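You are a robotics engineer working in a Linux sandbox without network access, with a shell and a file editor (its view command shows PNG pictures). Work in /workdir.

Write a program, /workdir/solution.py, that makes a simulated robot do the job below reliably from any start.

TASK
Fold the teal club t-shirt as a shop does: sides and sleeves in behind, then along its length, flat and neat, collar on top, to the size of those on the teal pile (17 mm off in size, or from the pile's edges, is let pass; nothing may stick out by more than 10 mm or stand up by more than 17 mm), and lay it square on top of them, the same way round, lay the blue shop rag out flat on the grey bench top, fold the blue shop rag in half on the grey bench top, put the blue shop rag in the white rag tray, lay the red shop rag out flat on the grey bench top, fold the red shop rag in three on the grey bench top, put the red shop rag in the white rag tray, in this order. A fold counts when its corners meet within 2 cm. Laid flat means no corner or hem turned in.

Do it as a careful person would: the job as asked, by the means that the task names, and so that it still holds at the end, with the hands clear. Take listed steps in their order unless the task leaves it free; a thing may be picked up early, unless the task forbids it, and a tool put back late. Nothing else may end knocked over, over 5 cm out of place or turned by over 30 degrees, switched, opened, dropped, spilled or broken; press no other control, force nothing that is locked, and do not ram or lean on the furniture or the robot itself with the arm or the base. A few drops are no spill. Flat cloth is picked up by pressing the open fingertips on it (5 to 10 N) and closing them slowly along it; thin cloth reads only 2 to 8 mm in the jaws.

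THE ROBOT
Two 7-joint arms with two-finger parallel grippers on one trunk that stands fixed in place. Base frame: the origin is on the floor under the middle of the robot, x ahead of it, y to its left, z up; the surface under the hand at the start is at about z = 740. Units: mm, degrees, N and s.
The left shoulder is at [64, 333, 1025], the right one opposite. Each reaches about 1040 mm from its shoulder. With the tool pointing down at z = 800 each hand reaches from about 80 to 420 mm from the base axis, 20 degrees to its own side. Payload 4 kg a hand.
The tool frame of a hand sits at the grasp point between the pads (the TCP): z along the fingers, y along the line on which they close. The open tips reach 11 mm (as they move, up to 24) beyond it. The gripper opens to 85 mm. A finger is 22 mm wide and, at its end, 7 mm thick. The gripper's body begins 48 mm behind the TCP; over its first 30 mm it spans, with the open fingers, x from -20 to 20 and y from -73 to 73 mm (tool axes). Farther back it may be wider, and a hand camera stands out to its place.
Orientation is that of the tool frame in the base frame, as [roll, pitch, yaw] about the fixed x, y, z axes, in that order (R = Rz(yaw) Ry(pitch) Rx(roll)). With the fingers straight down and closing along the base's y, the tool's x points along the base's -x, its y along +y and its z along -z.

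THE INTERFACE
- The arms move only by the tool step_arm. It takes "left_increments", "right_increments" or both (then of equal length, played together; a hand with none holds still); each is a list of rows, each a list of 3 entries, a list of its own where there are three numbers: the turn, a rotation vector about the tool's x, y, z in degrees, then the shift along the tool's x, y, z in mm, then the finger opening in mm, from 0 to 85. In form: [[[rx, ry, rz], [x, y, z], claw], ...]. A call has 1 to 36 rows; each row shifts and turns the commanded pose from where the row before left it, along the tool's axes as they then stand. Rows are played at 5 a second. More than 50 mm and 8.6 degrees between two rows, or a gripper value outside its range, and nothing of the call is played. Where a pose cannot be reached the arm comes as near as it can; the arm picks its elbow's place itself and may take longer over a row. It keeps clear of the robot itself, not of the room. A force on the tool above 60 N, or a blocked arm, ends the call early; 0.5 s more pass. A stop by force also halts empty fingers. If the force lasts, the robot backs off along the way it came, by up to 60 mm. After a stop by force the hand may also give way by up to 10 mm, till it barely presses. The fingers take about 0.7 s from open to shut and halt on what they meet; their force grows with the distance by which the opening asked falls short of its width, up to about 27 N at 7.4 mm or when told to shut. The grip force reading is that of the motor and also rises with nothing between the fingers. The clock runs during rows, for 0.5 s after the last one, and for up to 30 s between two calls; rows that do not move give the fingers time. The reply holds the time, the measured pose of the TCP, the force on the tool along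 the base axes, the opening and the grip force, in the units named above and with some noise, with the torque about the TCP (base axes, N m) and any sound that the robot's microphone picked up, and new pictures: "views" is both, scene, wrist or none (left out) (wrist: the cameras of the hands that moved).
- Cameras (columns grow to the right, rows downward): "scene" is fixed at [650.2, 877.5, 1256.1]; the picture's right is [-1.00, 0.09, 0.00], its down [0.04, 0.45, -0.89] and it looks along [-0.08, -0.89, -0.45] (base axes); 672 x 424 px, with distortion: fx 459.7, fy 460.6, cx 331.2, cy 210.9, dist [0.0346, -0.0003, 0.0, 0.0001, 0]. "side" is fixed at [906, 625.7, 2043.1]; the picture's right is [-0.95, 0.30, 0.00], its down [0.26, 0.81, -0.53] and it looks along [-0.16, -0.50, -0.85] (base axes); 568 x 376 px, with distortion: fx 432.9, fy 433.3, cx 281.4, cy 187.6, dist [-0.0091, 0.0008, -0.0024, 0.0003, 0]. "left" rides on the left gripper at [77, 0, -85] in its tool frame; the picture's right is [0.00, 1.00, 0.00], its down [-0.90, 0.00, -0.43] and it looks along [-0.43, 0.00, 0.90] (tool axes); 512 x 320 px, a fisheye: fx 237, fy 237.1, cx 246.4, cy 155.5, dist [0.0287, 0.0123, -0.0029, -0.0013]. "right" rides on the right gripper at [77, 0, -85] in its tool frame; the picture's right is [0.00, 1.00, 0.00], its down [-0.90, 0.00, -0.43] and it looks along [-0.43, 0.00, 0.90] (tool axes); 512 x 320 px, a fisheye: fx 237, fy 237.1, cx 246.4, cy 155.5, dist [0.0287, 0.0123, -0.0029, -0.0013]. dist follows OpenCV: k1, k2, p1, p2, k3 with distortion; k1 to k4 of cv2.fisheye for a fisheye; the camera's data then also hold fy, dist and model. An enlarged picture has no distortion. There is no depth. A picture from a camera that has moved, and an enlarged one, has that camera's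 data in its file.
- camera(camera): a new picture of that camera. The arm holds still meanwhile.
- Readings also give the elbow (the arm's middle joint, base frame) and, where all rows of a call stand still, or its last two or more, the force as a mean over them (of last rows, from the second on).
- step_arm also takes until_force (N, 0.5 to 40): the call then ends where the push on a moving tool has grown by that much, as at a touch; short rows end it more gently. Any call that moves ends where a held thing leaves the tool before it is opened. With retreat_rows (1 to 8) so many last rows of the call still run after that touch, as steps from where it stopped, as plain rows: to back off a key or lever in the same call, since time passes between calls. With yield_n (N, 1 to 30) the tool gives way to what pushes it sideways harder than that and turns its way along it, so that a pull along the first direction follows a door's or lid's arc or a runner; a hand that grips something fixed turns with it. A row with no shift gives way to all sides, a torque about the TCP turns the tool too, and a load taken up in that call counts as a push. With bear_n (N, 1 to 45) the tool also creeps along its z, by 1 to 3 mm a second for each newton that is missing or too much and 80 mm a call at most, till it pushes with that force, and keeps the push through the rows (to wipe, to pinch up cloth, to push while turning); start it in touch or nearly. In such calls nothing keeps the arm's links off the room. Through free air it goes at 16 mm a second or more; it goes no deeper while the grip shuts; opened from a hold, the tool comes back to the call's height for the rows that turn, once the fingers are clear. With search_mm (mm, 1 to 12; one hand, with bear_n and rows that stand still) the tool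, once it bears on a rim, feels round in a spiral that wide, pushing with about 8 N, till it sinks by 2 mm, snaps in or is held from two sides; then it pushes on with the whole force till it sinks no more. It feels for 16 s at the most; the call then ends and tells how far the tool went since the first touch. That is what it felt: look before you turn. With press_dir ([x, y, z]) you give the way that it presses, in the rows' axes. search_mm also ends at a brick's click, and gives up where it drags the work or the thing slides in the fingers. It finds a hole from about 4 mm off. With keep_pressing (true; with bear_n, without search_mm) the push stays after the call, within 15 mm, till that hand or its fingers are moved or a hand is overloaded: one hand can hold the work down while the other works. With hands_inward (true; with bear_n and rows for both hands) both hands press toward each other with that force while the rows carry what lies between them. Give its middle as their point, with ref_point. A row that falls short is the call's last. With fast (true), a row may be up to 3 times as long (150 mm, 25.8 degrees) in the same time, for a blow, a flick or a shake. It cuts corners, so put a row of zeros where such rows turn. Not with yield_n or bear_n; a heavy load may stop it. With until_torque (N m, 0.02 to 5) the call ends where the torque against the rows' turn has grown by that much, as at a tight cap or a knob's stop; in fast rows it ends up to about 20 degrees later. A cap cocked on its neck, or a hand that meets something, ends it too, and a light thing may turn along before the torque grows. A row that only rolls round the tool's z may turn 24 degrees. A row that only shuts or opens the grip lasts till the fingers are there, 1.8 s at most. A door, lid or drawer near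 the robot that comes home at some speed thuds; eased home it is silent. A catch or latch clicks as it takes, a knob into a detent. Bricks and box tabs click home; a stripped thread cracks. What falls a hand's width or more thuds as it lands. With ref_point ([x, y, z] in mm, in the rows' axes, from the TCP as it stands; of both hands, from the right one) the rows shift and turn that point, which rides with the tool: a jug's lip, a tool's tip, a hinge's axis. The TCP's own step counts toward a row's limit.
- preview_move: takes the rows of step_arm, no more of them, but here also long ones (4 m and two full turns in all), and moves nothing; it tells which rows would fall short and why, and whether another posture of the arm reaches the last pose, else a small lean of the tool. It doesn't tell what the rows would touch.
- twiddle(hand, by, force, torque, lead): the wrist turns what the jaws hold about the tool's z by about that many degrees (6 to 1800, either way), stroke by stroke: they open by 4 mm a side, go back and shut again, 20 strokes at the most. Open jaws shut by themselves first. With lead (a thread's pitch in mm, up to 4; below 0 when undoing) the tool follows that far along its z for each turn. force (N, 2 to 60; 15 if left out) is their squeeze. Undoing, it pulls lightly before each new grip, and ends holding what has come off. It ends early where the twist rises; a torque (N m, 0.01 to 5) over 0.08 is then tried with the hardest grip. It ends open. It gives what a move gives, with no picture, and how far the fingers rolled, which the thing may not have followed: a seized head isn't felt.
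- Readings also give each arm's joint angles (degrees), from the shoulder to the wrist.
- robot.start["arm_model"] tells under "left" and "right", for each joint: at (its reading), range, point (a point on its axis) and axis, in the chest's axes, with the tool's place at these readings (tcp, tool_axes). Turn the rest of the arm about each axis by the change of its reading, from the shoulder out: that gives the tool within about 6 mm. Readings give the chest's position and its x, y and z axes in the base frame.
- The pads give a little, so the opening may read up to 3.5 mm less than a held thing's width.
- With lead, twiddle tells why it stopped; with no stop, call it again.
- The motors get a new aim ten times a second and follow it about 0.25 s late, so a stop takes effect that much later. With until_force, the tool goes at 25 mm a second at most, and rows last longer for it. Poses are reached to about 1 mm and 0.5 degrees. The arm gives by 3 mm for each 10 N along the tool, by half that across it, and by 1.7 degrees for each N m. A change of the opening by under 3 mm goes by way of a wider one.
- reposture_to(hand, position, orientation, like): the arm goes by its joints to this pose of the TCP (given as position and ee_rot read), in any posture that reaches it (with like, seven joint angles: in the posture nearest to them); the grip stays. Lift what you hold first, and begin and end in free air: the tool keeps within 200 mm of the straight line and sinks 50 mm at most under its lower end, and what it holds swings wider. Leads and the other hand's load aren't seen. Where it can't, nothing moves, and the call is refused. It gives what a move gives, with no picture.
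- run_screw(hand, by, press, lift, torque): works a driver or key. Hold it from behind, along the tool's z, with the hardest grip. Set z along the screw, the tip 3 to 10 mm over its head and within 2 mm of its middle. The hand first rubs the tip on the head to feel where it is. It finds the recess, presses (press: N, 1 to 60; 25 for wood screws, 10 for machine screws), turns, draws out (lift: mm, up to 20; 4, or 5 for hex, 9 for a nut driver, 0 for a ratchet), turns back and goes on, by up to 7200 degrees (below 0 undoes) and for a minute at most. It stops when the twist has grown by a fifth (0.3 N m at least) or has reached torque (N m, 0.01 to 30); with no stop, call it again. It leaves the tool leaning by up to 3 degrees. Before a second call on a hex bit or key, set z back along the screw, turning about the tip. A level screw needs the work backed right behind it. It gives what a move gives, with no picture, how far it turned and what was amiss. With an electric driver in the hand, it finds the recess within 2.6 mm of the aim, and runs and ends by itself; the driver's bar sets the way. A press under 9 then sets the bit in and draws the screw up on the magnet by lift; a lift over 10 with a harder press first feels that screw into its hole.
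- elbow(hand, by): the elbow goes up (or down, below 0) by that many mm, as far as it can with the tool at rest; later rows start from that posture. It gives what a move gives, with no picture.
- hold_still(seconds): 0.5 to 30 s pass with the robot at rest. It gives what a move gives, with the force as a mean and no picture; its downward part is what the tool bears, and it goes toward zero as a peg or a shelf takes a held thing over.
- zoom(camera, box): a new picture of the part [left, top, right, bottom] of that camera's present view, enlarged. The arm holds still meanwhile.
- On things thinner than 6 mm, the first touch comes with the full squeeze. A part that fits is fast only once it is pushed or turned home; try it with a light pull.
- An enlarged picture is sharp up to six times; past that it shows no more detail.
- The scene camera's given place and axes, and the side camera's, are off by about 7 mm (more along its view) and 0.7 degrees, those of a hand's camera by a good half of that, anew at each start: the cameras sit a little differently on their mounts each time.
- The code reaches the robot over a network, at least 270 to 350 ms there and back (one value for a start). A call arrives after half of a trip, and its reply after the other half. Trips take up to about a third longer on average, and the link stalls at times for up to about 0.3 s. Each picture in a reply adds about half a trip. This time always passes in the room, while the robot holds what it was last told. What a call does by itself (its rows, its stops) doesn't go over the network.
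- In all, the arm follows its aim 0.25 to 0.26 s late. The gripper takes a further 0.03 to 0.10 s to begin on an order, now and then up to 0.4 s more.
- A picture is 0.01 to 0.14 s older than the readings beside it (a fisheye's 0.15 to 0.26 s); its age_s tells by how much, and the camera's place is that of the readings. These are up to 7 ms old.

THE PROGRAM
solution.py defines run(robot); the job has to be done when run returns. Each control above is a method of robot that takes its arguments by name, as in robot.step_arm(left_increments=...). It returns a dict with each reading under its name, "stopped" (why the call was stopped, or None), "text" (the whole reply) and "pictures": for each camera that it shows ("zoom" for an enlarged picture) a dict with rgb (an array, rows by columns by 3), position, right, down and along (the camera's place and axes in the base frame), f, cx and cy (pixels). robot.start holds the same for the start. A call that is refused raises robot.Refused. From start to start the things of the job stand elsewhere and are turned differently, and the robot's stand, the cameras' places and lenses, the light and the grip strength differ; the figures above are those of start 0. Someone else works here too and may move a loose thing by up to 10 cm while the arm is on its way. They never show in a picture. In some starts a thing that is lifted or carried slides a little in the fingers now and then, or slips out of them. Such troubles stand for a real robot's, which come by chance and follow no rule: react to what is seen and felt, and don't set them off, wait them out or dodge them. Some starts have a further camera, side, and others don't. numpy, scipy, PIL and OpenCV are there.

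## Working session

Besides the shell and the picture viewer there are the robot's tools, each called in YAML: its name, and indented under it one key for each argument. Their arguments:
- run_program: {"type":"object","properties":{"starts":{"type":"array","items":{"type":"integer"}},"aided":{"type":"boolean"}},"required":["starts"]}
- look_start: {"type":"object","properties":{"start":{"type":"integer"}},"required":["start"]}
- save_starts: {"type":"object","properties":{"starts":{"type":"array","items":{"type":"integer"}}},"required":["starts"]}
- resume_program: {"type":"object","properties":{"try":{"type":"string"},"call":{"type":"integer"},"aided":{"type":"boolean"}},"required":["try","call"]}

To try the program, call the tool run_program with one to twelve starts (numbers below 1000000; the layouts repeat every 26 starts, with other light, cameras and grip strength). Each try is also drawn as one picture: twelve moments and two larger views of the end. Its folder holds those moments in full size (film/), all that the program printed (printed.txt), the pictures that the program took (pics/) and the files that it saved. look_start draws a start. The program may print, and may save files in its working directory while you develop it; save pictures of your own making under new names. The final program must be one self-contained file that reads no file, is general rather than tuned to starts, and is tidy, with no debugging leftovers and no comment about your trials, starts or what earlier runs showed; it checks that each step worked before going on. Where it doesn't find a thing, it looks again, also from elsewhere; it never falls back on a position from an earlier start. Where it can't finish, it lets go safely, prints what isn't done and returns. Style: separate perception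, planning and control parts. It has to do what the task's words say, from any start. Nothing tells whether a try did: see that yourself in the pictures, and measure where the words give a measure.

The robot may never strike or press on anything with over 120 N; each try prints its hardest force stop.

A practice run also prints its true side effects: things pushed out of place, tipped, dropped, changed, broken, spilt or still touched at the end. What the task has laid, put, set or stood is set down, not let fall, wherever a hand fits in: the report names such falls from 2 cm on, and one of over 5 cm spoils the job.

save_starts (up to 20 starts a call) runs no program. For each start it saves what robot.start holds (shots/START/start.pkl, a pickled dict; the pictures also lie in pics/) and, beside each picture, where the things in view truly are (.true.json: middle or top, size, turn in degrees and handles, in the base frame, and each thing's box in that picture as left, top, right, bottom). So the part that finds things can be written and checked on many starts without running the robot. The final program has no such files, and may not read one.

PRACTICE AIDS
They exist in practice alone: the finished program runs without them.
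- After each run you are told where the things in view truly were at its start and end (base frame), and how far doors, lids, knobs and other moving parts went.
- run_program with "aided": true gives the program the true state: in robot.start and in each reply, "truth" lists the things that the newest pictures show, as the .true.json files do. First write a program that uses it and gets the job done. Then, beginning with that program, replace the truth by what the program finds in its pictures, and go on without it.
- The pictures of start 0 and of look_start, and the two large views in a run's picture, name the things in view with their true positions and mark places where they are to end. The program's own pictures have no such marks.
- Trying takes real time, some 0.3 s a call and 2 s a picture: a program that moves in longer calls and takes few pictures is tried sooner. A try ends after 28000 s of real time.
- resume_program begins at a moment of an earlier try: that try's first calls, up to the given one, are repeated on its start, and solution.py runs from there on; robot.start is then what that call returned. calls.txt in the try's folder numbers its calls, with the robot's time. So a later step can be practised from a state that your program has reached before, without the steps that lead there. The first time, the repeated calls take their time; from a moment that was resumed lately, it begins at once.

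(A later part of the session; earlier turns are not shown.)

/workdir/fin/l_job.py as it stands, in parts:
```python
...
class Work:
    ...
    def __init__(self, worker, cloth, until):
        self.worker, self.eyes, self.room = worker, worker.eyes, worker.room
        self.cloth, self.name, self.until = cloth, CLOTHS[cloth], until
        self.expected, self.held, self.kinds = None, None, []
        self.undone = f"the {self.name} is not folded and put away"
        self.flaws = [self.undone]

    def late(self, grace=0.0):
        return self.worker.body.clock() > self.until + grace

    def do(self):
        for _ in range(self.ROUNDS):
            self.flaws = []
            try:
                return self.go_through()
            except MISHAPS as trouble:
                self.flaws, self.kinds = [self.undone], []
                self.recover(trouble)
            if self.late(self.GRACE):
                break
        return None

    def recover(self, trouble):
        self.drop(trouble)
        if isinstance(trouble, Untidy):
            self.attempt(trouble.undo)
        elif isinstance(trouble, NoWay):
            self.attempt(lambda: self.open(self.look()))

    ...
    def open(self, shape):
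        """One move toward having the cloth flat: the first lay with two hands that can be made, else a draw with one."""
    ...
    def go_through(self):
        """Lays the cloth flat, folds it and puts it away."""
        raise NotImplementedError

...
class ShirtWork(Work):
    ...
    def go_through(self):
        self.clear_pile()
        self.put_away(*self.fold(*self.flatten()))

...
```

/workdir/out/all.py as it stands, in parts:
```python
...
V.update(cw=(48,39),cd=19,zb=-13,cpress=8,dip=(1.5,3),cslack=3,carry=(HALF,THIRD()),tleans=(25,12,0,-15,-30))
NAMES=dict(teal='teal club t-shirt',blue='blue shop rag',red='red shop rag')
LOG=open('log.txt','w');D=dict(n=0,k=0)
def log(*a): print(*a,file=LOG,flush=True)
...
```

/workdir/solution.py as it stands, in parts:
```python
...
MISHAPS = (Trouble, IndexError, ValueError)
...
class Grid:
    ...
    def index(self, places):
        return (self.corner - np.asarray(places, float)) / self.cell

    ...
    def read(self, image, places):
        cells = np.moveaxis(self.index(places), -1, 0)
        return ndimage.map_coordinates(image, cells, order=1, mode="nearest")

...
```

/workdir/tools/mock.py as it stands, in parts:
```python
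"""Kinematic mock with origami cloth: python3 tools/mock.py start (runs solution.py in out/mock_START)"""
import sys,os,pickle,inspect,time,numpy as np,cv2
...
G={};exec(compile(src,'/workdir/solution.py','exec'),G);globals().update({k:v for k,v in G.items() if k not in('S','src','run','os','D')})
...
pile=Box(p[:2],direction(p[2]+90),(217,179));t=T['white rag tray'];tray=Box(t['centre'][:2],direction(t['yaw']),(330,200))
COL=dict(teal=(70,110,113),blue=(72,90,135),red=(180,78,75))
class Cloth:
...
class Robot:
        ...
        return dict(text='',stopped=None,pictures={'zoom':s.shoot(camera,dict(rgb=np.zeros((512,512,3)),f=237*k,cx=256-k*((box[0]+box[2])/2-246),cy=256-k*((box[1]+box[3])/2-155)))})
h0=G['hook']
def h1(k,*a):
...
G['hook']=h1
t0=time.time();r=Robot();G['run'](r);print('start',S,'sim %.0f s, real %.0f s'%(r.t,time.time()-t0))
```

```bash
        kinds, (flat, creased) = self.kinds, shape.shirt_lies
        lie = creased if creased.score > flat.score + 0.035 else flat
        misled = shape.area < 100000 and len(kinds) > 1 and set(kinds[-2:]) <= {"shoulders", "hem"}
        if lie.score > 0.84 and not misled:
            square = sorted(self.square_lays(shape, lie), key=lambda entry: kinds[-1:] == [entry[0]])
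            yield from (entry for entry in square if kinds[-2:] != [entry[0]] * 2)
            yield from ((kind, dict(lay, targets=None)) for kind, lay in square if kinds[-2:] != [kind] * 2)
        ends, drawn = two_ends(shape), kinds[-1:] == ["draw"]
        third = third_tip(shape, *ends)
        if drawn and (length(ends[0] - ends[1]) > 465 or kinds[-2:] == ["draw"] * 2):
            yield "ends", dict(grips=[tip_grip(shape, tip, 40) for tip in ends], most=580,
                               footprint=np.array([(0.0, 265), (0, -265), (-300, -150), (-300, 150)]))
        if not drawn and shape.area > 60000 and kinds[-2:] != ["third"] * 2:
            for end in sorted(ends, key=lambda end: -length(end - third)):
                yield "third", dict(grips=[tip_grip(shape, tip, 40) for tip in (third, end)], most=560,
                                    footprint=np.array([(0.0, 230), (0, -230), (-390, -160), (-390, 160)]))

    def draw_grips(self, shape):
        """The shirt's tips, and now and then a place farther in, which frees what is caught."""
        drawn = self.kinds[-1:] == ["draw"]
        tips = farthest_tips(shape, self.held if drawn else shape.centre)
        inward = tips[0] + 90 * unit(shape.middle - tips[0])
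        if not drawn and shape.area > 60000:
            tips.insert(0, third_tip(shape, *two_ends(shape)))
        stuck = self.kinds.count("draw") % 3 == 2 and len(self.kinds) > 4 and shape.inside(inward) > 20
        return top_grips(self.room, inward) * bool(stuck) + [tip_grip(shape, tip, 38, least=Fingers.EMPTY) for tip in tips]

    def fold(self, shape, lie):
        """Folds the flat shirt; gives its shape and its box, whose axis points away from the collar."""
        worker, out, half = self.worker, left_of(direction(lie.angle)), FOLD_WIDTH / 2
        worker.move("fold the first side", side_folds(shape.edge, lie, 1, lie.at((0, half)), out))
        shape = self.eyes.look("teal")
        crease = np.array([shape.edge(lie.at((down, half - 10)), out, 50) for down in np.linspace(70, 340, 10)])
        down = rotated(unit(crease[6:].mean(0) - crease[:4].mean(0)), math.degrees(FOLD_TAPER / 280))
        moved = shape.refit(SHIRT, [*lie.origin, lie.angle, heading(out), half])
        if moved.score > 0.92 and abs(wrap(moved.angle - lie.angle)) < 15:
            lie = moved
        second = crease[:5].mean(0) - left_of(down) * (FOLD_WIDTH + FOLD_BULGE + FOLD_TAPER)
        worker.move("fold the second side", side_folds(shape.edge, lie, -1, second, -left_of(down)))
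        shape = self.eyes.look("teal", z=BENCH + 6)
        strip = shape.box(-down)
        self.report("has its sides folded in", strip.size)
        self.require(-12 < strip.size[1] - FOLD_WIDTH < 14 and strip.overhang(shape.rim)[1] < 16 and strip.size[0] > 400,
                     "the t-shirt's sides are not folded neatly", self.taking_up(shape, strip.at(strip.size[0] / 2 - 130, 0)))
        strip = strip.reaching(shape.rim)
        worker.move("fold the hem up", hem_folds(shape.edge, strip))
        return self.look_at_packet(Box(strip.at((strip.size[0] - FOLD_LENGTH) / 2, 0), -strip.axis, (FOLD_LENGTH, FOLD_WIDTH)))

    def look_at_packet(self, expected):
        """The folded shirt's shape and its box, whose axis points to its fold."""
        shape = self.eyes.look("teal", expected.outline(), z=BENCH + 10)
        box = shape.box(-expected.axis).reaching(shape.rim)
        self.report("is folded", box.size)
        self.require(abs(box.size[0] - FOLD_LENGTH) < 16 and -9 < box.size[1] - FOLD_WIDTH < 24
                     and box.overhang(shape.rim).max() < 14,
                     "the t-shirt is not folded neatly to size", self.taking_up(shape, box.at(30, 0)))
        return shape, Box(box.centre, -box.axis, box.size)

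    def turns(self, shape, packet):
        """Moves that put the folded shirt down elsewhere; first those to where it can go on the pile from."""
        grips, pile = packet_grips(shape.edge, packet), self.room.pile

        def bother(places, bearing):
            return (0.4 * np.linalg.norm(places - self.HOME, axis=1) + abs(wrap(bearing - heading(pile.axis)))
                    + 3 * max(abs(wrap(bearing - heading(packet.axis))) - 90, 0))

        footprint = cover_points(Box((0, 0), (1, 0), packet.size + 60).outline())
        goals = [Box(place, direction(bearing), packet.size) for place, bearing, _ in
                 itertools.islice(self.room.placings("teal", footprint, range(0, 360, 15), bother), 8)]
        handy = (goal for goal in goals if self.worker.cost(pile_transfers(as_planned, goal, pile)) < math.inf)
        for goal in itertools.chain(handy, goals):
            yield Move(grips, transfer_stops(grips, packet, goal, BENCH + 4), goal.axis, 20, result=goal, opening=30)

    def put_away(self, shape, packet):
        pile = self.eyes.pile()
        for _ in range(3):
            if self.worker.cost(pile_transfers(shape.edge, packet, pile)) < math.inf:
                break
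            shape, packet = self.look_at_packet(self.worker.move("turn the t-shirt", self.turns(shape, packet)))
        self.worker.move("put the t-shirt on the pile", pile_transfers(shape.edge, packet, pile))
        self.attempt(self.worker.pat, [pile.at(*spot) for spot in self.PATS], PILE_TOP + 3)
        shape = self.look_at_pile()
        size = np.ptp(pile.local(shape.rim), axis=0)
        self.report("is on the pile", size)
        self.require(shape.printed and pile.overhang(shape.rim).max() < 21 and (size - PILE_SIZE < 30).all(),
                     "the t-shirt does not lie square on the pile", self.taking_up(shape, pile.at(80, -62)))
        del self.room.cloths["teal"]

    def look_at_pile(self):
        return self.eyes.look("teal", self.room.pile.outline(10), z=PILE_TOP + 12, with_pile=True)


class RagWork(Work):
    """Lays a rag flat, folds it into layers and puts it in the tray, on the rag under, if there is one."""

    HOME = np.array([530.0, 20.0])
    HANG, BEARINGS = 370.0, (90, 270, 75, 105, 255, 285, 60, 120, 240, 300)
    SPREAD = RAG - (RAG_SIDE / 2 - 20, 0)

    def __init__(self, worker, cloth, layers, until, under=None):
        super().__init__(worker, cloth, until)
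        self.layers, self.under = layers, under
        self.floor, self.goal = TRAY_FLOOR + 5 * bool(under), None

    def go_through(self):
        folded = self.worker.move(f"fold the {self.name}", self.ways_to_fold(self.flatten()))
        self.put_away(*self.look_at_fold(folded))

    def flatten(self):
        """Gives the rag's shape once it is flat; curled corners are stroked out, twice, before it is laid anew."""
        smoothed = tries = 0
        while not self.late(self.GRACE):
            shape = self.look()
            corners = spread_corners(shape)
            curled = [corner for corner in corners if smoothed < 2 and corner[0] > (10, SHARP_CORNER)[smoothed]]
            if curled:
                smoothed += 1
                for _, tip, way in curled:
                    self.attempt(self.worker.smooth, tip, way)
            elif corners and lies_flat(shape, corners, 3 * max(tries - 1, 0) + 15 * self.late()):
                self.report("lies flat", shape.box((1, 0)).size)
                self.flaws += [f"the {self.name} had a curled corner when it was folded"] * (not lies_flat(shape, corners, 6))
                return shape
            else:
                smoothed, tries = 0, tries + bool(corners)
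                self.attempt(self.open, shape)
        raise Trouble(f"the {self.name} does not come to lie flat")

    def hem_lays(self, shape):
        """The ways to lay the rag out by a whole hem. If that has not made it flat, it is turned over."""
        kinds, corners = self.kinds, spread_corners(shape)
        over = kinds[-1:] == ["hem"] and bool(corners or kinds[-2:] == ["hem"] * 2 and shape.area > 60000)
        hems = [([corner_grip(shape, corner, out) for corner in (a, b)], out) for a, b, out in showing_hems(shape)[:2]]
        if corners:
            sign = -1 if kinds[-1:] == ["over"] else 1
            hems = [hem[1:] for hem in sorted(box_hems(shape, corners), key=lambda hem: sign * hem[0] - 4 * abs(hem[2][0]))]
        for grips, out in hems:
            yield "over" if over else "hem", dict(grips=grips, footprint=self.SPREAD, lead=-out if over else out, unroll=not over)

    def lays(self, shape):
        kinds = self.kinds
        if not (kinds[-1:] == ["hem"] and shape.area < 45000 or kinds[-3:] == ["hem"] * 3 and shape.area < 60000):
            yield from self.hem_lays(shape)
        sides = [(corner, side) for corner in shape.corners() if corner.flaw < 14 for side in (0, 1)]
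        sides.sort(key=lambda entry: 3 * entry[0].flaw - entry[0].runs[entry[1]])
        for corner, side in sides[:3]:
            run = corner.runs[side]
            if (run > 160 and shape.area > (66000 if kinds[-2:] == ["part"] * 2 else 45000)
                    or run > 215 and shape.area > 30000 and "part" not in kinds[-2:]):
                far = hem_grip(shape, corner, side, min(run - 16, 250))
                yield "part", dict(grips=[corner_grip(shape, corner, far.outward), far], footprint=self.SPREAD,
                                   lead=far.outward, unroll=True)
        ends = two_ends(shape)
        third = third_tip(shape, *ends)
        legs = [length(end - third) for end in ends]
        if "third" not in kinds[-3:] and shape.area < 55000 and length(ends[0] - ends[1]) > 330 and min(legs) > 205:
            for _, end in sorted(zip(legs, ends), key=lambda entry: abs(entry[0] - RAG_SIDE + 10)):
                yield "third", dict(grips=[tip_grip(shape, tip) for tip in (third, end)], footprint=self.SPREAD)
        for corner, side in sides[:4] if "slant" not in kinds[-3:] else []:
            tip = farthest_tips(shape, corner.tip, 1)[0]
            if corner.runs[side] > 80 and length(tip - corner.tip) > 300:
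                yield "slant", dict(grips=[hem_grip(shape, corner, side, min(corner.runs[side] - 20, 120)), tip_grip(shape, tip)],
                                    footprint=np.array([(15.0, 170), (15, -170), (-90, -200), (-230, 0), (-90, 200)]))
        if kinds[-1:] == ["draw"] and len(kinds) > 1 and "ends" not in kinds[-4:] and length(ends[0] - ends[1]) > 300:
            yield "ends", dict(grips=[tip_grip(shape, tip) for tip in ends], most=400,
                               footprint=np.array([(15.0, 190), (15, -190), (-200, 0)]))

    def draw_grips(self, shape):
        """The rag's corners and tips, and now and then a side, so as not to go round in circles."""
        kinds = self.kinds
        if kinds[-1:] == ["draw"]:
            tips = farthest_tips(shape, self.held)
        else:
            tips = [corner.tip for corner in shape.corners() if corner.flaw < 10 and min(corner.runs) < 180]
            tips += farthest_tips(shape, shape.centre)
        if kinds[-1:] in (["ends"], ["slant"]) or kinds[-1:] == ["draw"] and kinds.count("draw") % 3 == 0:
            tips.insert(0, third_tip(shape, *two_ends(shape)))
        return [tip_grip(shape, tip) for tip in tips]

    def unfold(self, shape, box):
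        """Lays the folded rag out again by its top layer, whose free edge the box's axis points to."""
        spots = [box.at(box.size[0] / 2 - 32, across) for across in (105, -105)]
        if shape.inside(np.array(spots)).min() > 15:
            grips = [Grip(spot, box.axis, 40, 30, play=25, floor=self.room.floor_at(spot)) for spot in spots]
            with contextlib.suppress(NoWay):
                self.expected = self.worker.lay_out(self.cloth, shape, grips, self.SPREAD, self.HOME, unroll=True)
                return
        self.taking_up(shape, shape.middle)()

    def ways_to_fold(self, shape):
        """The folds after which the rag can go in the tray; first those that bury no curled corner."""
        space, corners = self.room.space(self.cloth), spread_corners(shape)
        boxes = [shape.box(hint) for hint in ((-1, 0), (0, 1), (0, -1), (1, 0))]
        boxes.sort(key=lambda box: max(SHARP_CORNER, *(flaw for flaw, _, way in corners if way @ box.axis < 0)))
        for move in (move for box in boxes for move in rag_folds(shape, box, self.layers)):
            roomy = Box(move.result.centre, move.result.axis, move.result.size + (24, 0))
            if space(roomy.outline(20)).min() > 0 and self.worker.cost(
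                    tray_transfers(as_planned, roomy, self.layers, self.room.tray, self.floor)) < math.inf:
                yield move

    def is_neat(self, shape, box, leeway):
        """Whether the outline is that of the folded rag, with its layers square on each other."""
        wider, longer = box.size - (RAG_SIDE / self.layers, RAG_SIDE)
        return (-6 - leeway < wider < 4 * self.layers + leeway and -5 - 2 * leeway < longer < 9 + leeway / 2
                and box.overhang(shape.rim).max() < 8 + leeway and shape.inside(box.outline()).min() > -11 - leeway)

    def look_at_fold(self, expected):
        """The folded rag's shape and its box, whose axis points to the free edge of the top layer."""
        shape = self.eyes.look(self.cloth, expected.outline(20), z=BENCH + 5)
        box = shape.box(expected.axis)
        self.report("is folded", box.size)
        self.require(self.is_neat(shape, box, 0), f"the {self.name} is not folded neatly", lambda: self.unfold(shape, box))
        return shape, box

    def put_away(self, shape, box):
        misses = np.zeros(2, int)
        for _ in range(6):
            try:
                moves = tray_transfers(shape.edge, box, self.layers, self.eyes.tray(), self.floor, misses)
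                return self.check_in_tray(self.worker.move(f"put the {self.name} in the tray", moves))
            except Miss as miss:
                misses[miss.indices] += 1
                self.drop(miss)
                shape, box = self.look_at_fold(box)
        raise Untidy(f"the {self.name} cannot be picked up", lambda: self.unfold(shape, box))

    def check_in_tray(self, goal):
        self.goal, tray = goal, self.eyes.tray()
        shape = self.eyes.look(self.cloth, goal.outline(), z=self.floor + 5)
        box = shape.box(goal.axis)
        self.report("is in the tray", box.size)
        self.require(self.is_neat(shape, box, 4) and tray.overhang(shape.rim).max() < 0,
                     f"the {self.name} does not lie neatly in the tray", lambda: self.take_out(shape, box))

    def take_out(self, shape, box):
        """Takes the rag out of the tray again, and sees to the one under it."""
        self.goal = None
        if not self.under:
            self.unfold(shape, box)
            return
        self.taking_up(shape, shape.middle)()
        self.look()
        if self.under.goal:
            self.under.see_to(self.until - self.GRACE)

    def see_to(self, until):
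        """Folds the rag anew if it no longer lies neatly in the tray."""
        self.until = until
        try:
            self.check_in_tray(self.goal)
        except MISHAPS as trouble:
            self.recover(trouble)
            self.do()


def run(robot):
    worker = Worker(robot)
    blue = RagWork(worker, "blue", layers=2, until=1400)
    works = [ShirtWork(worker, until=780), blue, RagWork(worker, "red", layers=3, until=1850, under=blue)]
    try:
        worker.eyes.survey()
        for work in works:
            work.do()
    except (*MISHAPS, robot.Refused) as trouble:
        worker.report(trouble)
        worker.fingers.put_down()
    flaws = list(dict.fromkeys(flaw for work in works for flaw in work.flaws))
    worker.report("not done: " + "; ".join(flaws) if flaws else "all is done")
E
cat > tools/f.sh <<'E'
#!/bin/bash
cd /workdir; cat fin/[a-z]_*.py > solution.py
E
chmod +x tools/f.sh; tools/f.sh; grep -n "V\[\|hook\|time\." solution.py; python3 -m pyflakes solution.py 2>&1 | head; python3 -c "
import ast;ast.parse(open('solution.py').read())"; wc solution.py; awk 'length>132' solution.py | wc -l; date
```

```text
python3.13: No module named pyflakes
  2515  15370 127964 solution.py
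1
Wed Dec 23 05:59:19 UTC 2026
```

```bash
cd /workdir; python3 - <<'E'
s=open('fin/l_job.py').read()
a='''            self.flaws = []
            try:
                return self.go_through()
            except MISHAPS as trouble:
                self.flaws, self.kinds = [self.undone], []
                self.recover(trouble)
            if self.late(self.GRACE):
                break
        return None
'''
b='''            self.flaws, self.kinds = [self.undone], self.kinds[-1:]
            try:
                self.go_through()
                self.flaws.remove(self.undone)
                return
            except MISHAPS as trouble:
                self.kinds = []
                self.recover(trouble)
            if self.late(self.GRACE):
                return
'''.replace("self.flaws, self.kinds = [self.undone], self.kinds[-1:]","self.flaws = [self.undone]")
assert a in s;open('fin/l_job.py','w').write(s.replace(a,b))
m=open('tools/mock.py').read()
m=m[:m.index("h0=G['hook']")]+"t0=time.time();r=Robot();G['run'](r);print('start',S,'sim %.0f s, real %.0f s'%(r.t,time.time()-t0))\n"
m=m.replace("COL=dict(","NAMES=dict(teal='teal club t-shirt',blue='blue shop rag',red='red shop rag')\nCOL=dict(")
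open('tools/mock2.py','w').write(m)
E
tools/f.sh; python3 - <<'E'
import re,ast,collections
s=open('/workdir/solution.py').read();t=ast.parse(s);c=collections.Counter(re.findall(r'[A-Za-z_]\w*',s))
print('once:',[n for n in {x.name for x in ast.walk(t) if isinstance(x,(ast.FunctionDef,ast.ClassDef))}|{x.id for x in ast.walk(t) if isinstance(x,ast.Name) and isinstance(x.ctx,ast.Store)}|{x.attr for x in ast.walk(t) if isinstance(x,ast.Attribute) and isinstance(x.ctx,ast.Store)}|{x.arg for x in ast.walk(t) if isinstance(x,ast.arg)} if c[n]<2])
import builtins
d={x.name for x in ast.walk(t) if isinstance(x,(ast.FunctionDef,ast.ClassDef,ast.ExceptHandler))}|{x.id for x in ast.walk(t) if isinstance(x,ast.Name) and isinstance(x.ctx,ast.Store)}|{x.arg for x in ast.walk(t) if isinstance(x,ast.arg)}|{(a.asname or a.name) for x in ast.walk(t) if isinstance(x,(ast.Import,ast.ImportFrom)) for a in x.names}|set(dir(builtins))
print('undefined:',{x.id for x in ast.walk(t) if isinstance(x,ast.Name)}-d)
E
awk 'length>130{print FILENAME": "FNR": "length}' solution.py; (timeout 280 python3 tools/mock2.py 0 > out/m0.txt 2>&1 &  timeout 280 python3 tools/mock2.py 13 > out/m1.txt 2>&1; wait); cat out/m0.txt out/m1.txt
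```

```text
once: ['_reach', '_outward']
undefined: set()
solution.py: 242: 133
  114 s  the t-shirt lies flat: 413 x 316 mm
  159 s  the t-shirt has its sides folded in: 418 x 170 mm
  185 s  the t-shirt is folded: 226 x 170 mm
  238 s  the t-shirt is on the pile: 230 x 176 mm
  325 s  the blue rag lies flat: 272 x 270 mm
  348 s  the blue rag is folded: 136 x 270 mm
  385 s  the blue rag is in the tray: 136 x 271 mm
  470 s  the red rag lies flat: 272 x 272 mm
  491 s  the red rag is folded: 96 x 270 mm
  534 s  the red rag is in the tray: 92 x 271 mm
  534 s  all is done
start 0 sim 535 s, real 58 s
  174 s  the t-shirt lies flat: 413 x 352 mm
  222 s  the t-shirt has its sides folded in: 417 x 170 mm
  245 s  the t-shirt is folded: 227 x 170 mm
  303 s  the t-shirt is on the pile: 230 x 177 mm
  391 s  the blue rag lies flat: 270 x 272 mm
  415 s  the blue rag is folded: 134 x 270 mm
  454 s  the blue rag is in the tray: 135 x 271 mm
  537 s  the red rag lies flat: 270 x 272 mm
  557 s  the red rag is folded: 94 x 270 mm
  598 s  the red rag is in the tray: 93 x 271 mm
  598 s  all is done
start 13 sim 599 s, real 56 s
```

```bash
cd /workdir; ls; wc -l solution.py; awk 'length>130{print FILENAME": "FNR": "length}' fin/*.py; cat tools/f.sh
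```

```text
exp
fin
log.txt
old
out
pics
runs
shots
solution.py
src
start0
tools
2516 solution.py
fin/b_kin.py: 145: 133
#!/bin/bash
cd /workdir; cat fin/[a-z]_*.py > solution.py
```

```bash
cd /workdir; sed -n 140,150p fin/b_kin.py; cat fin/l_job.py; ls runs | tail -30
```

```text
    def at_ease(self, pose):
        """Whether a pose leaves the joints some play."""
        _, _, _, bend, span = self.upright(pose)
        x, y, _ = pose[:3] - self.hand * tool_axes(pose)[:, 2]
        across = -y * np.sign(self.shoulder[1])
        return bend < 104 and 262 < span < self.upper + self.fore - 25 and (across < -60 or x > 200 + 0.35 * np.clip(across, 0, 180))

    def posed(self, place, yaw, lean=(0.0, 0.0), point=(0.0, 0.0, 0.0)):
        """The pose that puts a point of the tool at a place, leaning as nearly so as the arm allows."""
        outward = unit(np.asarray(place[:2]) - self.shoulder[:2])
        for more, back in LEAN_CHANGES:
# ======================================================================================
# The job
# ======================================================================================

class Work:
    """Takes a cloth through its steps: flat, folded, put away. Where one goes wrong, it starts over.

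    Once the robot's clock has passed until, a flawed step is let stand and noted in flaws instead.
    kinds names the moves made so far toward having the cloth flat.
    """

    GRACE, ROUNDS = 200.0, 12
    HOME = HANG = BEARINGS = None

    def __init__(self, worker, cloth, until):
        self.worker, self.eyes, self.room = worker, worker.eyes, worker.room
        self.cloth, self.name, self.until = cloth, CLOTHS[cloth], until
        self.expected, self.held, self.kinds = None, None, []
        self.undone = f"the {self.name} is not folded and put away"
        self.flaws = [self.undone]

    def late(self, grace=0.0):
        return self.worker.body.clock() > self.until + grace

    def do(self):
        for _ in range(self.ROUNDS):
            self.flaws = [self.undone]
            try:
                self.go_through()
                self.flaws.remove(self.undone)
                return
            except MISHAPS as trouble:
                self.kinds = []
                self.recover(trouble)
            if self.late(self.GRACE):
                return

    def recover(self, trouble):
        self.drop(trouble)
        if isinstance(trouble, Untidy):
            self.attempt(trouble.undo)
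        elif isinstance(trouble, NoWay):
            self.attempt(lambda: self.open(self.look()))

    def drop(self, trouble):
        """Gives up the move at hand."""
        self.worker.report(trouble)
        self.worker.fingers.put_down()
        self.expected = None

    def attempt(self, move, *arguments):
        """Makes a move that may fail without harm."""
        try:
            move(*arguments)
        except MISHAPS as trouble:
            self.drop(trouble)
            self.kinds.append("slip")

    def require(self, good, flaw, undo):
        if not good and not self.late():
            raise Untidy(flaw, undo)
        self.flaws += [flaw] * (not good)

    def report(self, state, size):
        self.worker.report(f"the {self.name} {state}: {size[0]:.0f} x {size[1]:.0f} mm")

    def look(self):
        return self.eyes.look(self.cloth, self.expected)

    def open(self, shape):
        """One move toward having the cloth flat: the first lay with two hands that can be made, else a draw with one."""
        for kind, lay in self.lays(shape):
            with contextlib.suppress(NoWay):
                self.expected = self.worker.lay_out(self.cloth, shape, home=self.HOME, **lay)
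                self.kinds.append(kind)
                return
        self.draw(shape, self.draw_grips(shape) + top_grips(self.room, shape.middle))

    def draw(self, shape, grips):
        self.expected, self.held = self.worker.draw_out(self.cloth, shape, grips, self.HANG, self.HOME + (30, 0), self.BEARINGS)
        self.kinds.append("draw")

    def taking_up(self, shape, spot):
        """The move that undoes a fold by lifting the cloth at a spot."""
        return lambda: self.draw(shape, top_grips(self.room, spot) + top_grips(self.room, shape.middle))

    def go_through(self):
        """Lays the cloth flat, folds it and puts it away."""
        raise NotImplementedError

    def lays(self, shape):
        """The ways to lay the cloth out with two hands, as kinds and arguments of lay_out; the best first."""
        raise NotImplementedError

    def draw_grips(self, shape):
        """Grips for drawing the cloth out with one hand; the best first."""
        raise NotImplementedError


class ShirtWork(Work):
    """Lays the shirt flat, face down; folds it; and turns it over onto the pile."""

    HOME = np.array([500.0, 30.0])
    HANG, BEARINGS = 520.0, (90, 270, 75, 105, 255, 285)
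    DETOUR = 500.0
    PATS = ((-92, -58), (-92, 58), (-62, 58), (-62, -58), (0, -40), (0, 0), (0, 40), (60, 58), (60, 0), (60, -58))

    def __init__(self, worker, until):
        super().__init__(worker, "teal", until)
        self.lies, self.limit = [], math.inf

    def go_through(self):
        self.clear_pile()
        self.put_away(*self.fold(*self.flatten()))

    def clear_pile(self):
        """Takes any rag that lies on the pile or against it out of the way."""
        for cloth in ("blue", "red"):
            for _ in range(4):
                shape = self.room.cloths.get(cloth)
                if not shape or self.room.pile.distance(shape.rim).min() < 45:
                    self.attempt(self.move_aside, cloth)

    def move_aside(self, cloth):
        shape, pile = self.eyes.look(cloth), self.room.pile
        grips = [tip_grip(shape, tip) for tip in farthest_tips(shape, pile.centre) if pile.distance(tip) > 45]
        if pile.distance(shape.rim).min() < 45:
            expected, _ = self.worker.draw_out(cloth, shape, grips + top_grips(self.room, shape.middle), 330,
                                               np.array([800.0, self.room.left - 200]), range(0, 360, 30))
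            self.eyes.look(cloth, expected)

    def effort(self, lie):
        """What it would cost the arms to fold the shirt from where it lies flat, and to put it away."""
        down, half = direction(lie.angle), FOLD_WIDTH / 2
        total = 45 * abs(math.sin(math.radians(2 * lie.angle)))
        folds = [side_folds(as_planned, lie, side, lie.at((0, side * half)), side * left_of(down)) for side in (1, -1)]
        strip = Box(lie.at((SHIRT_LENGTH / 2, 0)), -down, (SHIRT_LENGTH, FOLD_WIDTH))
        for moves in folds + [hem_folds(as_planned, strip)]:
            total += self.worker.cost(moves)
            if total == math.inf:
                return total
        packet = Box(lie.at((FOLD_LENGTH / 2, 0)), down, (FOLD_LENGTH, FOLD_WIDTH))
        return total + min(self.worker.cost(pile_transfers(as_planned, packet, self.room.pile)), self.DETOUR)

    def good_lies(self):
        """The lies of the flat shirt from which all of the folding can be done; the easiest first."""
        def bother(places, bearing):
            middles, hems = (places + direction(bearing) * SHIRT_LENGTH * share for share in (0.5, 1))
            return 0.3 * np.linalg.norm(middles - self.HOME, axis=1) + np.maximum(hems[:, 0] - 780, 0)

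        found, footprint = [], cover_points((SHIRT - (5, 0)) * (1, 1.06))
        for bearings in ((-15, 0, 15), (-45, -30), (30, 45), (-75, -60), (-90,), (60, 75, 90), range(135, 226, 15)):
            for origin, angle, cost in itertools.islice(self.room.placings("teal", footprint, bearings, bother), 3):
                lie = Lie(SHIRT, *origin, angle)
                found.append((cost + self.effort(lie), lie))
            if bearings[0] > 45 and sum(cost < self.DETOUR for cost, _ in found) >= 2:
                break
        found.sort(key=lambda entry: entry[0])
        self.limit = found[0][0] + 130
        return [lie for cost, lie in found if cost < self.limit]

    def look(self):
        """The shirt's shape on the bench; if it is not there, it is first taken off the pile."""
        try:
            return super().look()
        except Lost:
            self.taking_up(self.look_at_pile(), self.room.pile.at(80, -62))()
            return super().look()

    def flatten(self):
        """Gives the shape and the lie of the shirt once it is flat, face down, where it can be folded."""
        self.lies, tries = self.lies or self.good_lies(), 0
        while not self.late(self.GRACE):
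            shape = self.look()
            flat = shape.shirt_lies[0]
            if flat.score > 0.93 and not shape.printed:
                tries += 1 + 5 * self.late()
                if flat.score > 0.95 - 0.005 * max(tries - 2, 0):
                    if self.effort(flat) < self.limit + 60 * tries:
                        self.report("lies flat", shape.box(direction(flat.angle)).size)
                        return shape, flat
                    self.lies.sort(key=lambda good: length(good.origin - flat.origin) < 50
                                   and abs(wrap(good.angle - flat.angle)) < 15)
            self.attempt(self.open, shape)
        raise Trouble("the t-shirt does not come to lie flat")

    def square_lays(self, shape, lie):
        """The ways to lay the shirt out by its shoulders or by the corners of its hem."""
        shoulders, hems = [shoulder(165), shoulder(-165)], [SHIRT[9], SHIRT[10]]
        for kind, pair, ahead in (("shoulders", shoulders, -1), ("hem", hems, 1)):
            if all(is_free(shape, lie, p) for p in pair) and lie.over(pair[0]) == lie.over(pair[1]):
                face_up = shape.printed == (lie.over(pair[0]) == lie.over((150, 0)))
                ways = [lie.way(p, (ahead, (0.45 if ahead < 0 else 1) * np.sign(p[1]))) for p in pair]
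                edges = [(shape.edge if ahead < 0 else shape.tip)(lie.at(p), way, 35) for p, way in zip(pair, ways)]
                line, bearing = pair[0][0] - 20 * ahead, 90 - 90 * ahead
                yield kind, dict(grips=[Grip.across(edge, way, 37, 29) for edge, way in zip(edges, ways)],
                                 footprint=(SHIRT * (1, 1.08) - (line, 0)) * ahead,
                                 wanted=bearing + (self.lies[0].angle if self.lies else 0),
                                 lead=lie.way(pair[0], (ahead, 0)) * (-1 if face_up else 1), span=2 * pair[0][1] - 20,
                                 targets=[(good.at((line, 0)), good.angle + bearing) for good in self.lies])

    def lays(self, shape):
        kinds, (flat, creased) = self.kinds, shape.shirt_lies
        lie = creased if creased.score > flat.score + 0.035 else flat
        misled = shape.area < 100000 and len(kinds) > 1 and set(kinds[-2:]) <= {"shoulders", "hem"}
        if lie.score > 0.84 and not misled:
            square = sorted(self.square_lays(shape, lie), key=lambda entry: kinds[-1:] == [entry[0]])
            yield from (entry for entry in square if kinds[-2:] != [entry[0]] * 2)
            yield from ((kind, dict(lay, targets=None)) for kind, lay in square if kinds[-2:] != [kind] * 2)
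        ends, drawn = two_ends(shape), kinds[-1:] == ["draw"]
        third = third_tip(shape, *ends)
        if drawn and (length(ends[0] - ends[1]) > 465 or kinds[-2:] == ["draw"] * 2):
            yield "ends", dict(grips=[tip_grip(shape, tip, 40) for tip in ends], most=580,
                               footprint=np.array([(0.0, 265), (0, -265), (-300, -150), (-300, 150)]))
        if not drawn and shape.area > 60000 and kinds[-2:] != ["third"] * 2:
            for end in sorted(ends, key=lambda end: -length(end - third)):
                yield "third", dict(grips=[tip_grip(shape, tip, 40) for tip in (third, end)], most=560,
                                    footprint=np.array([(0.0, 230), (0, -230), (-390, -160), (-390, 160)]))

    def draw_grips(self, shape):
        """The shirt's tips, and now and then a place farther in, which frees what is caught."""
        drawn = self.kinds[-1:] == ["draw"]
        tips = farthest_tips(shape, self.held if drawn else shape.centre)
        inward = tips[0] + 90 * unit(shape.middle - tips[0])
        if not drawn and shape.area > 60000:
            tips.insert(0, third_tip(shape, *two_ends(shape)))
        stuck = self.kinds.count("draw") % 3 == 2 and len(self.kinds) > 4 and shape.inside(inward) > 20
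        return top_grips(self.room, inward) * bool(stuck) + [tip_grip(shape, tip, 38, least=Fingers.EMPTY) for tip in tips]

    def fold(self, shape, lie):
        """Folds the flat shirt; gives its shape and its box, whose axis points away from the collar."""
        worker, out, half = self.worker, left_of(direction(lie.angle)), FOLD_WIDTH / 2
        worker.move("fold the first side", side_folds(shape.edge, lie, 1, lie.at((0, half)), out))
        shape = self.eyes.look("teal")
        crease = np.array([shape.edge(lie.at((down, half - 10)), out, 50) for down in np.linspace(70, 340, 10)])
        down = rotated(unit(crease[6:].mean(0) - crease[:4].mean(0)), math.degrees(FOLD_TAPER / 280))
        moved = shape.refit(SHIRT, [*lie.origin, lie.angle, heading(out), half])
        if moved.score > 0.92 and abs(wrap(moved.angle - lie.angle)) < 15:
            lie = moved
        second = crease[:5].mean(0) - left_of(down) * (FOLD_WIDTH + FOLD_BULGE + FOLD_TAPER)
        worker.move("fold the second side", side_folds(shape.edge, lie, -1, second, -left_of(down)))
        shape = self.eyes.look("teal", z=BENCH + 6)
        strip = shape.box(-down)
        self.report("has its sides folded in", strip.size)
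        self.require(-12 < strip.size[1] - FOLD_WIDTH < 14 and strip.overhang(shape.rim)[1] < 16 and strip.size[0] > 400,
                     "the t-shirt's sides are not folded neatly", self.taking_up(shape, strip.at(strip.size[0] / 2 - 130, 0)))
        strip = strip.reaching(shape.rim)
        worker.move("fold the hem up", hem_folds(shape.edge, strip))
        return self.look_at_packet(Box(strip.at((strip.size[0] - FOLD_LENGTH) / 2, 0), -strip.axis, (FOLD_LENGTH, FOLD_WIDTH)))

    def look_at_packet(self, expected):
        """The folded shirt's shape and its box, whose axis points to its fold."""
        shape = self.eyes.look("teal", expected.outline(), z=BENCH + 10)
        box = shape.box(-expected.axis).reaching(shape.rim)
        self.report("is folded", box.size)
        self.require(abs(box.size[0] - FOLD_LENGTH) < 16 and -9 < box.size[1] - FOLD_WIDTH < 24
                     and box.overhang(shape.rim).max() < 14,
                     "the t-shirt is not folded neatly to size", self.taking_up(shape, box.at(30, 0)))
        return shape, Box(box.centre, -box.axis, box.size)

    def turns(self, shape, packet):
        """Moves that put the folded shirt down elsewhere; first those to where it can go on the pile from."""
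        grips, pile = packet_grips(shape.edge, packet), self.room.pile

        def bother(places, bearing):
            return (0.4 * np.linalg.norm(places - self.HOME, axis=1) + abs(wrap(bearing - heading(pile.axis)))
                    + 3 * max(abs(wrap(bearing - heading(packet.axis))) - 90, 0))

        footprint = cover_points(Box((0, 0), (1, 0), packet.size + 60).outline())
        goals = [Box(place, direction(bearing), packet.size) for place, bearing, _ in
                 itertools.islice(self.room.placings("teal", footprint, range(0, 360, 15), bother), 8)]
        handy = (goal for goal in goals if self.worker.cost(pile_transfers(as_planned, goal, pile)) < math.inf)
        for goal in itertools.chain(handy, goals):
            yield Move(grips, transfer_stops(grips, packet, goal, BENCH + 4), goal.axis, 20, result=goal, opening=30)

    def put_away(self, shape, packet):
        pile = self.eyes.pile()
        for _ in range(3):
            if self.worker.cost(pile_transfers(shape.edge, packet, pile)) < math.inf:
                break
            shape, packet = self.look_at_packet(self.worker.move("turn the t-shirt", self.turns(shape, packet)))
        self.worker.move("put the t-shirt on the pile", pile_transfers(shape.edge, packet, pile))
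        self.attempt(self.worker.pat, [pile.at(*spot) for spot in self.PATS], PILE_TOP + 3)
        shape = self.look_at_pile()
        size = np.ptp(pile.local(shape.rim), axis=0)
        self.report("is on the pile", size)
        self.require(shape.printed and pile.overhang(shape.rim).max() < 21 and (size - PILE_SIZE < 30).all(),
                     "the t-shirt does not lie square on the pile", self.taking_up(shape, pile.at(80, -62)))
        del self.room.cloths["teal"]

    def look_at_pile(self):
        return self.eyes.look("teal", self.room.pile.outline(10), z=PILE_TOP + 12, with_pile=True)


class RagWork(Work):
    """Lays a rag flat, folds it into layers and puts it in the tray, on the rag under, if there is one."""

    HOME = np.array([530.0, 20.0])
    HANG, BEARINGS = 370.0, (90, 270, 75, 105, 255, 285, 60, 120, 240, 300)
    SPREAD = RAG - (RAG_SIDE / 2 - 20, 0)

    def __init__(self, worker, cloth, layers, until, under=None):
        super().__init__(worker, cloth, until)
        self.layers, self.under = layers, under
        self.floor, self.goal = TRAY_FLOOR + 5 * bool(under), None

    def go_through(self):
        folded = self.worker.move(f"fold the {self.name}", self.ways_to_fold(self.flatten()))
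        self.put_away(*self.look_at_fold(folded))

    def flatten(self):
        """Gives the rag's shape once it is flat; curled corners are stroked out, twice, before it is laid anew."""
        smoothed = tries = 0
        while not self.late(self.GRACE):
            shape = self.look()
            corners = spread_corners(shape)
            curled = [corner for corner in corners if smoothed < 2 and corner[0] > (10, SHARP_CORNER)[smoothed]]
            if curled:
                smoothed += 1
                for _, tip, way in curled:
                    self.attempt(self.worker.smooth, tip, way)
            elif corners and lies_flat(shape, corners, 3 * max(tries - 1, 0) + 15 * self.late()):
                self.report("lies flat", shape.box((1, 0)).size)
                self.flaws += [f"the {self.name} had a curled corner when it was folded"] * (not lies_flat(shape, corners, 6))
                return shape
            else:
                smoothed, tries = 0, tries + bool(corners)
                self.attempt(self.open, shape)
        raise Trouble(f"the {self.name} does not come to lie flat")

    def hem_lays(self, shape):
        """The ways to lay the rag out by a whole hem. If that has not made it flat, it is turned over."""
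        kinds, corners = self.kinds, spread_corners(shape)
        over = kinds[-1:] == ["hem"] and bool(corners or kinds[-2:] == ["hem"] * 2 and shape.area > 60000)
        hems = [([corner_grip(shape, corner, out) for corner in (a, b)], out) for a, b, out in showing_hems(shape)[:2]]
        if corners:
            sign = -1 if kinds[-1:] == ["over"] else 1
            hems = [hem[1:] for hem in sorted(box_hems(shape, corners), key=lambda hem: sign * hem[0] - 4 * abs(hem[2][0]))]
        for grips, out in hems:
            yield "over" if over else "hem", dict(grips=grips, footprint=self.SPREAD, lead=-out if over else out, unroll=not over)

    def lays(self, shape):
        kinds = self.kinds
        if not (kinds[-1:] == ["hem"] and shape.area < 45000 or kinds[-3:] == ["hem"] * 3 and shape.area < 60000):
            yield from self.hem_lays(shape)
        sides = [(corner, side) for corner in shape.corners() if corner.flaw < 14 for side in (0, 1)]
        sides.sort(key=lambda entry: 3 * entry[0].flaw - entry[0].runs[entry[1]])
        for corner, side in sides[:3]:
            run = corner.runs[side]
            if (run > 160 and shape.area > (66000 if kinds[-2:] == ["part"] * 2 else 45000)
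                    or run > 215 and shape.area > 30000 and "part" not in kinds[-2:]):
                far = hem_grip(shape, corner, side, min(run - 16, 250))
                yield "part", dict(grips=[corner_grip(shape, corner, far.outward), far], footprint=self.SPREAD,
                                   lead=far.outward, unroll=True)
        ends = two_ends(shape)
        third = third_tip(shape, *ends)
        legs = [length(end - third) for end in ends]
        if "third" not in kinds[-3:] and shape.area < 55000 and length(ends[0] - ends[1]) > 330 and min(legs) > 205:
            for _, end in sorted(zip(legs, ends), key=lambda entry: abs(entry[0] - RAG_SIDE + 10)):
                yield "third", dict(grips=[tip_grip(shape, tip) for tip in (third, end)], footprint=self.SPREAD)
        for corner, side in sides[:4] if "slant" not in kinds[-3:] else []:
            tip = farthest_tips(shape, corner.tip, 1)[0]
            if corner.runs[side] > 80 and length(tip - corner.tip) > 300:
                yield "slant", dict(grips=[hem_grip(shape, corner, side, min(corner.runs[side] - 20, 120)), tip_grip(shape, tip)],
                                    footprint=np.array([(15.0, 170), (15, -170), (-90, -200), (-230, 0), (-90, 200)]))
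        if kinds[-1:] == ["draw"] and len(kinds) > 1 and "ends" not in kinds[-4:] and length(ends[0] - ends[1]) > 300:
            yield "ends", dict(grips=[tip_grip(shape, tip) for tip in ends], most=400,
                               footprint=np.array([(15.0, 190), (15, -190), (-200, 0)]))

    def draw_grips(self, shape):
        """The rag's corners and tips, and now and then a side, so as not to go round in circles."""
        kinds = self.kinds
        if kinds[-1:] == ["draw"]:
            tips = farthest_tips(shape, self.held)
        else:
            tips = [corner.tip for corner in shape.corners() if corner.flaw < 10 and min(corner.runs) < 180]
            tips += farthest_tips(shape, shape.centre)
        if kinds[-1:] in (["ends"], ["slant"]) or kinds[-1:] == ["draw"] and kinds.count("draw") % 3 == 0:
            tips.insert(0, third_tip(shape, *two_ends(shape)))
        return [tip_grip(shape, tip) for tip in tips]

    def unfold(self, shape, box):
        """Lays the folded rag out again by its top layer, whose free edge the box's axis points to."""
        spots = [box.at(box.size[0] / 2 - 32, across) for across in (105, -105)]
        if shape.inside(np.array(spots)).min() > 15:
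            grips = [Grip(spot, box.axis, 40, 30, play=25, floor=self.room.floor_at(spot)) for spot in spots]
            with contextlib.suppress(NoWay):
                self.expected = self.worker.lay_out(self.cloth, shape, grips, self.SPREAD, self.HOME, unroll=True)
                return
        self.taking_up(shape, shape.middle)()

    def ways_to_fold(self, shape):
        """The folds after which the rag can go in the tray; first those that bury no curled corner."""
        space, corners = self.room.space(self.cloth), spread_corners(shape)
        boxes = [shape.box(hint) for hint in ((-1, 0), (0, 1), (0, -1), (1, 0))]
        boxes.sort(key=lambda box: max(SHARP_CORNER, *(flaw for flaw, _, way in corners if way @ box.axis < 0)))
        for move in (move for box in boxes for move in rag_folds(shape, box, self.layers)):
            roomy = Box(move.result.centre, move.result.axis, move.result.size + (24, 0))
            if space(roomy.outline(20)).min() > 0 and self.worker.cost(
                    tray_transfers(as_planned, roomy, self.layers, self.room.tray, self.floor)) < math.inf:
                yield move

    def is_neat(self, shape, box, leeway):
        """Whether the outline is that of the folded rag, with its layers square on each other."""
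        wider, longer = box.size - (RAG_SIDE / self.layers, RAG_SIDE)
        return (-6 - leeway < wider < 4 * self.layers + leeway and -5 - 2 * leeway < longer < 9 + leeway / 2
                and box.overhang(shape.rim).max() < 8 + leeway and shape.inside(box.outline()).min() > -11 - leeway)

    def look_at_fold(self, expected):
        """The folded rag's shape and its box, whose axis points to the free edge of the top layer."""
        shape = self.eyes.look(self.cloth, expected.outline(20), z=BENCH + 5)
        box = shape.box(expected.axis)
        self.report("is folded", box.size)
        self.require(self.is_neat(shape, box, 0), f"the {self.name} is not folded neatly", lambda: self.unfold(shape, box))
        return shape, box

    def put_away(self, shape, box):
        misses = np.zeros(2, int)
        for _ in range(6):
            try:
                moves = tray_transfers(shape.edge, box, self.layers, self.eyes.tray(), self.floor, misses)
                return self.check_in_tray(self.worker.move(f"put the {self.name} in the tray", moves))
            except Miss as miss:
                misses[miss.indices] += 1
                self.drop(miss)
                shape, box = self.look_at_fold(box)
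        raise Untidy(f"the {self.name} cannot be picked up", lambda: self.unfold(shape, box))

    def check_in_tray(self, goal):
        self.goal, tray = goal, self.eyes.tray()
        shape = self.eyes.look(self.cloth, goal.outline(), z=self.floor + 5)
        box = shape.box(goal.axis)
        self.report("is in the tray", box.size)
        self.require(self.is_neat(shape, box, 4) and tray.overhang(shape.rim).max() < 0,
                     f"the {self.name} does not lie neatly in the tray", lambda: self.take_out(shape, box))

    def take_out(self, shape, box):
        """Takes the rag out of the tray again, and sees to the one under it."""
        self.goal = None
        if not self.under:
            self.unfold(shape, box)
            return
        self.taking_up(shape, shape.middle)()
        self.look()
        if self.under.goal:
            self.under.see_to(self.until - self.GRACE)

    def see_to(self, until):
        """Folds the rag anew if it no longer lies neatly in the tray."""
        self.until = until
        try:
            self.check_in_tray(self.goal)
        except MISHAPS as trouble:
            self.recover(trouble)
            self.do()


def run(robot):
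    worker = Worker(robot)
    blue = RagWork(worker, "blue", layers=2, until=1400)
    works = [ShirtWork(worker, until=780), blue, RagWork(worker, "red", layers=3, until=1850, under=blue)]
    try:
        worker.eyes.survey()
        for work in works:
            work.do()
    except (*MISHAPS, robot.Refused) as trouble:
        worker.report(trouble)
        worker.fingers.put_down()
    flaws = list(dict.fromkeys(flaw for work in works for flaw in work.flaws))
    worker.report("not done: " + "; ".join(flaws) if flaws else "all is done")
047_start8
048_start8
049_start8
050_start8
051_start8
052_start8
053_start8
054_start8
055_start8
056_start8
057_start8
058_start8
059_start8
060_start8
061_start8
062_start8
063_start8
064_start8
065_start8
066_start8
067_start8
068_start8
069_start10
069_start13
069_start17
069_start20
069_start22
069_start4
070_start10
071_start10
```

```bash
cd /workdir; python3 - <<'E'
p='fin/b_kin.py';s=open(p).read()
s=s.replace("""        return bend < 104 and 262 < span < self.upper + self.fore - 25 and (across < -60 or x > 200 + 0.35 * np.clip(across, 0, 180))
""","""        clear_of_trunk = across < -60 or x > 200 + 0.35 * np.clip(across, 0, 180)
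        return bend < 104 and 262 < span < self.upper + self.fore - 25 and clear_of_trunk
""")
open(p,'w').write(s)
E
tools/f.sh; python3 -c "import solution"; ls runs | sed 's/.*start//' | sort -n | uniq | tr '\n' ' '; (timeout 200 python3 tools/mock2.py 1 > /tmp/m1.txt 2>&1 &  timeout 200 python3 tools/mock2.py 14 > /tmp/m14.txt 2>&1; wait); tail -n 22 /tmp/m1.txt /tmp/m14.txt
```

```text
0 1 2 3 4 5 6 7 8 9 10 11 13 14 15 16 17 19 20 22 ==> /tmp/m1.txt <==
  143 s  the t-shirt lies flat: 412 x 317 mm
  189 s  the t-shirt has its sides folded in: 418 x 169 mm
  218 s  the t-shirt is folded: 228 x 171 mm
  272 s  the t-shirt is on the pile: 231 x 176 mm
  359 s  the blue rag lies flat: 272 x 272 mm
  382 s  the blue rag is folded: 136 x 270 mm
  418 s  the blue rag is in the tray: 136 x 271 mm
  504 s  the red rag lies flat: 270 x 272 mm
  524 s  the red rag is folded: 95 x 272 mm
  565 s  the red rag is in the tray: 93 x 273 mm
  565 s  all is done
start 1 sim 566 s, real 53 s

==> /tmp/m14.txt <==
  137 s  the t-shirt lies flat: 412 x 353 mm
  195 s  the t-shirt has its sides folded in: 417 x 169 mm
  218 s  the t-shirt is folded: 226 x 170 mm
  261 s  the t-shirt is folded: 230 x 172 mm
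  318 s  the t-shirt is on the pile: 229 x 175 mm
  400 s  the blue rag lies flat: 272 x 272 mm
  423 s  the blue rag is folded: 136 x 270 mm
  462 s  the blue rag is in the tray: 136 x 271 mm
  547 s  the red rag lies flat: 272 x 272 mm
  568 s  the red rag is folded: 96 x 270 mm
  606 s  the red rag is in the tray: 93 x 272 mm
  606 s  all is done
start 14 sim 607 s, real 100 s
```

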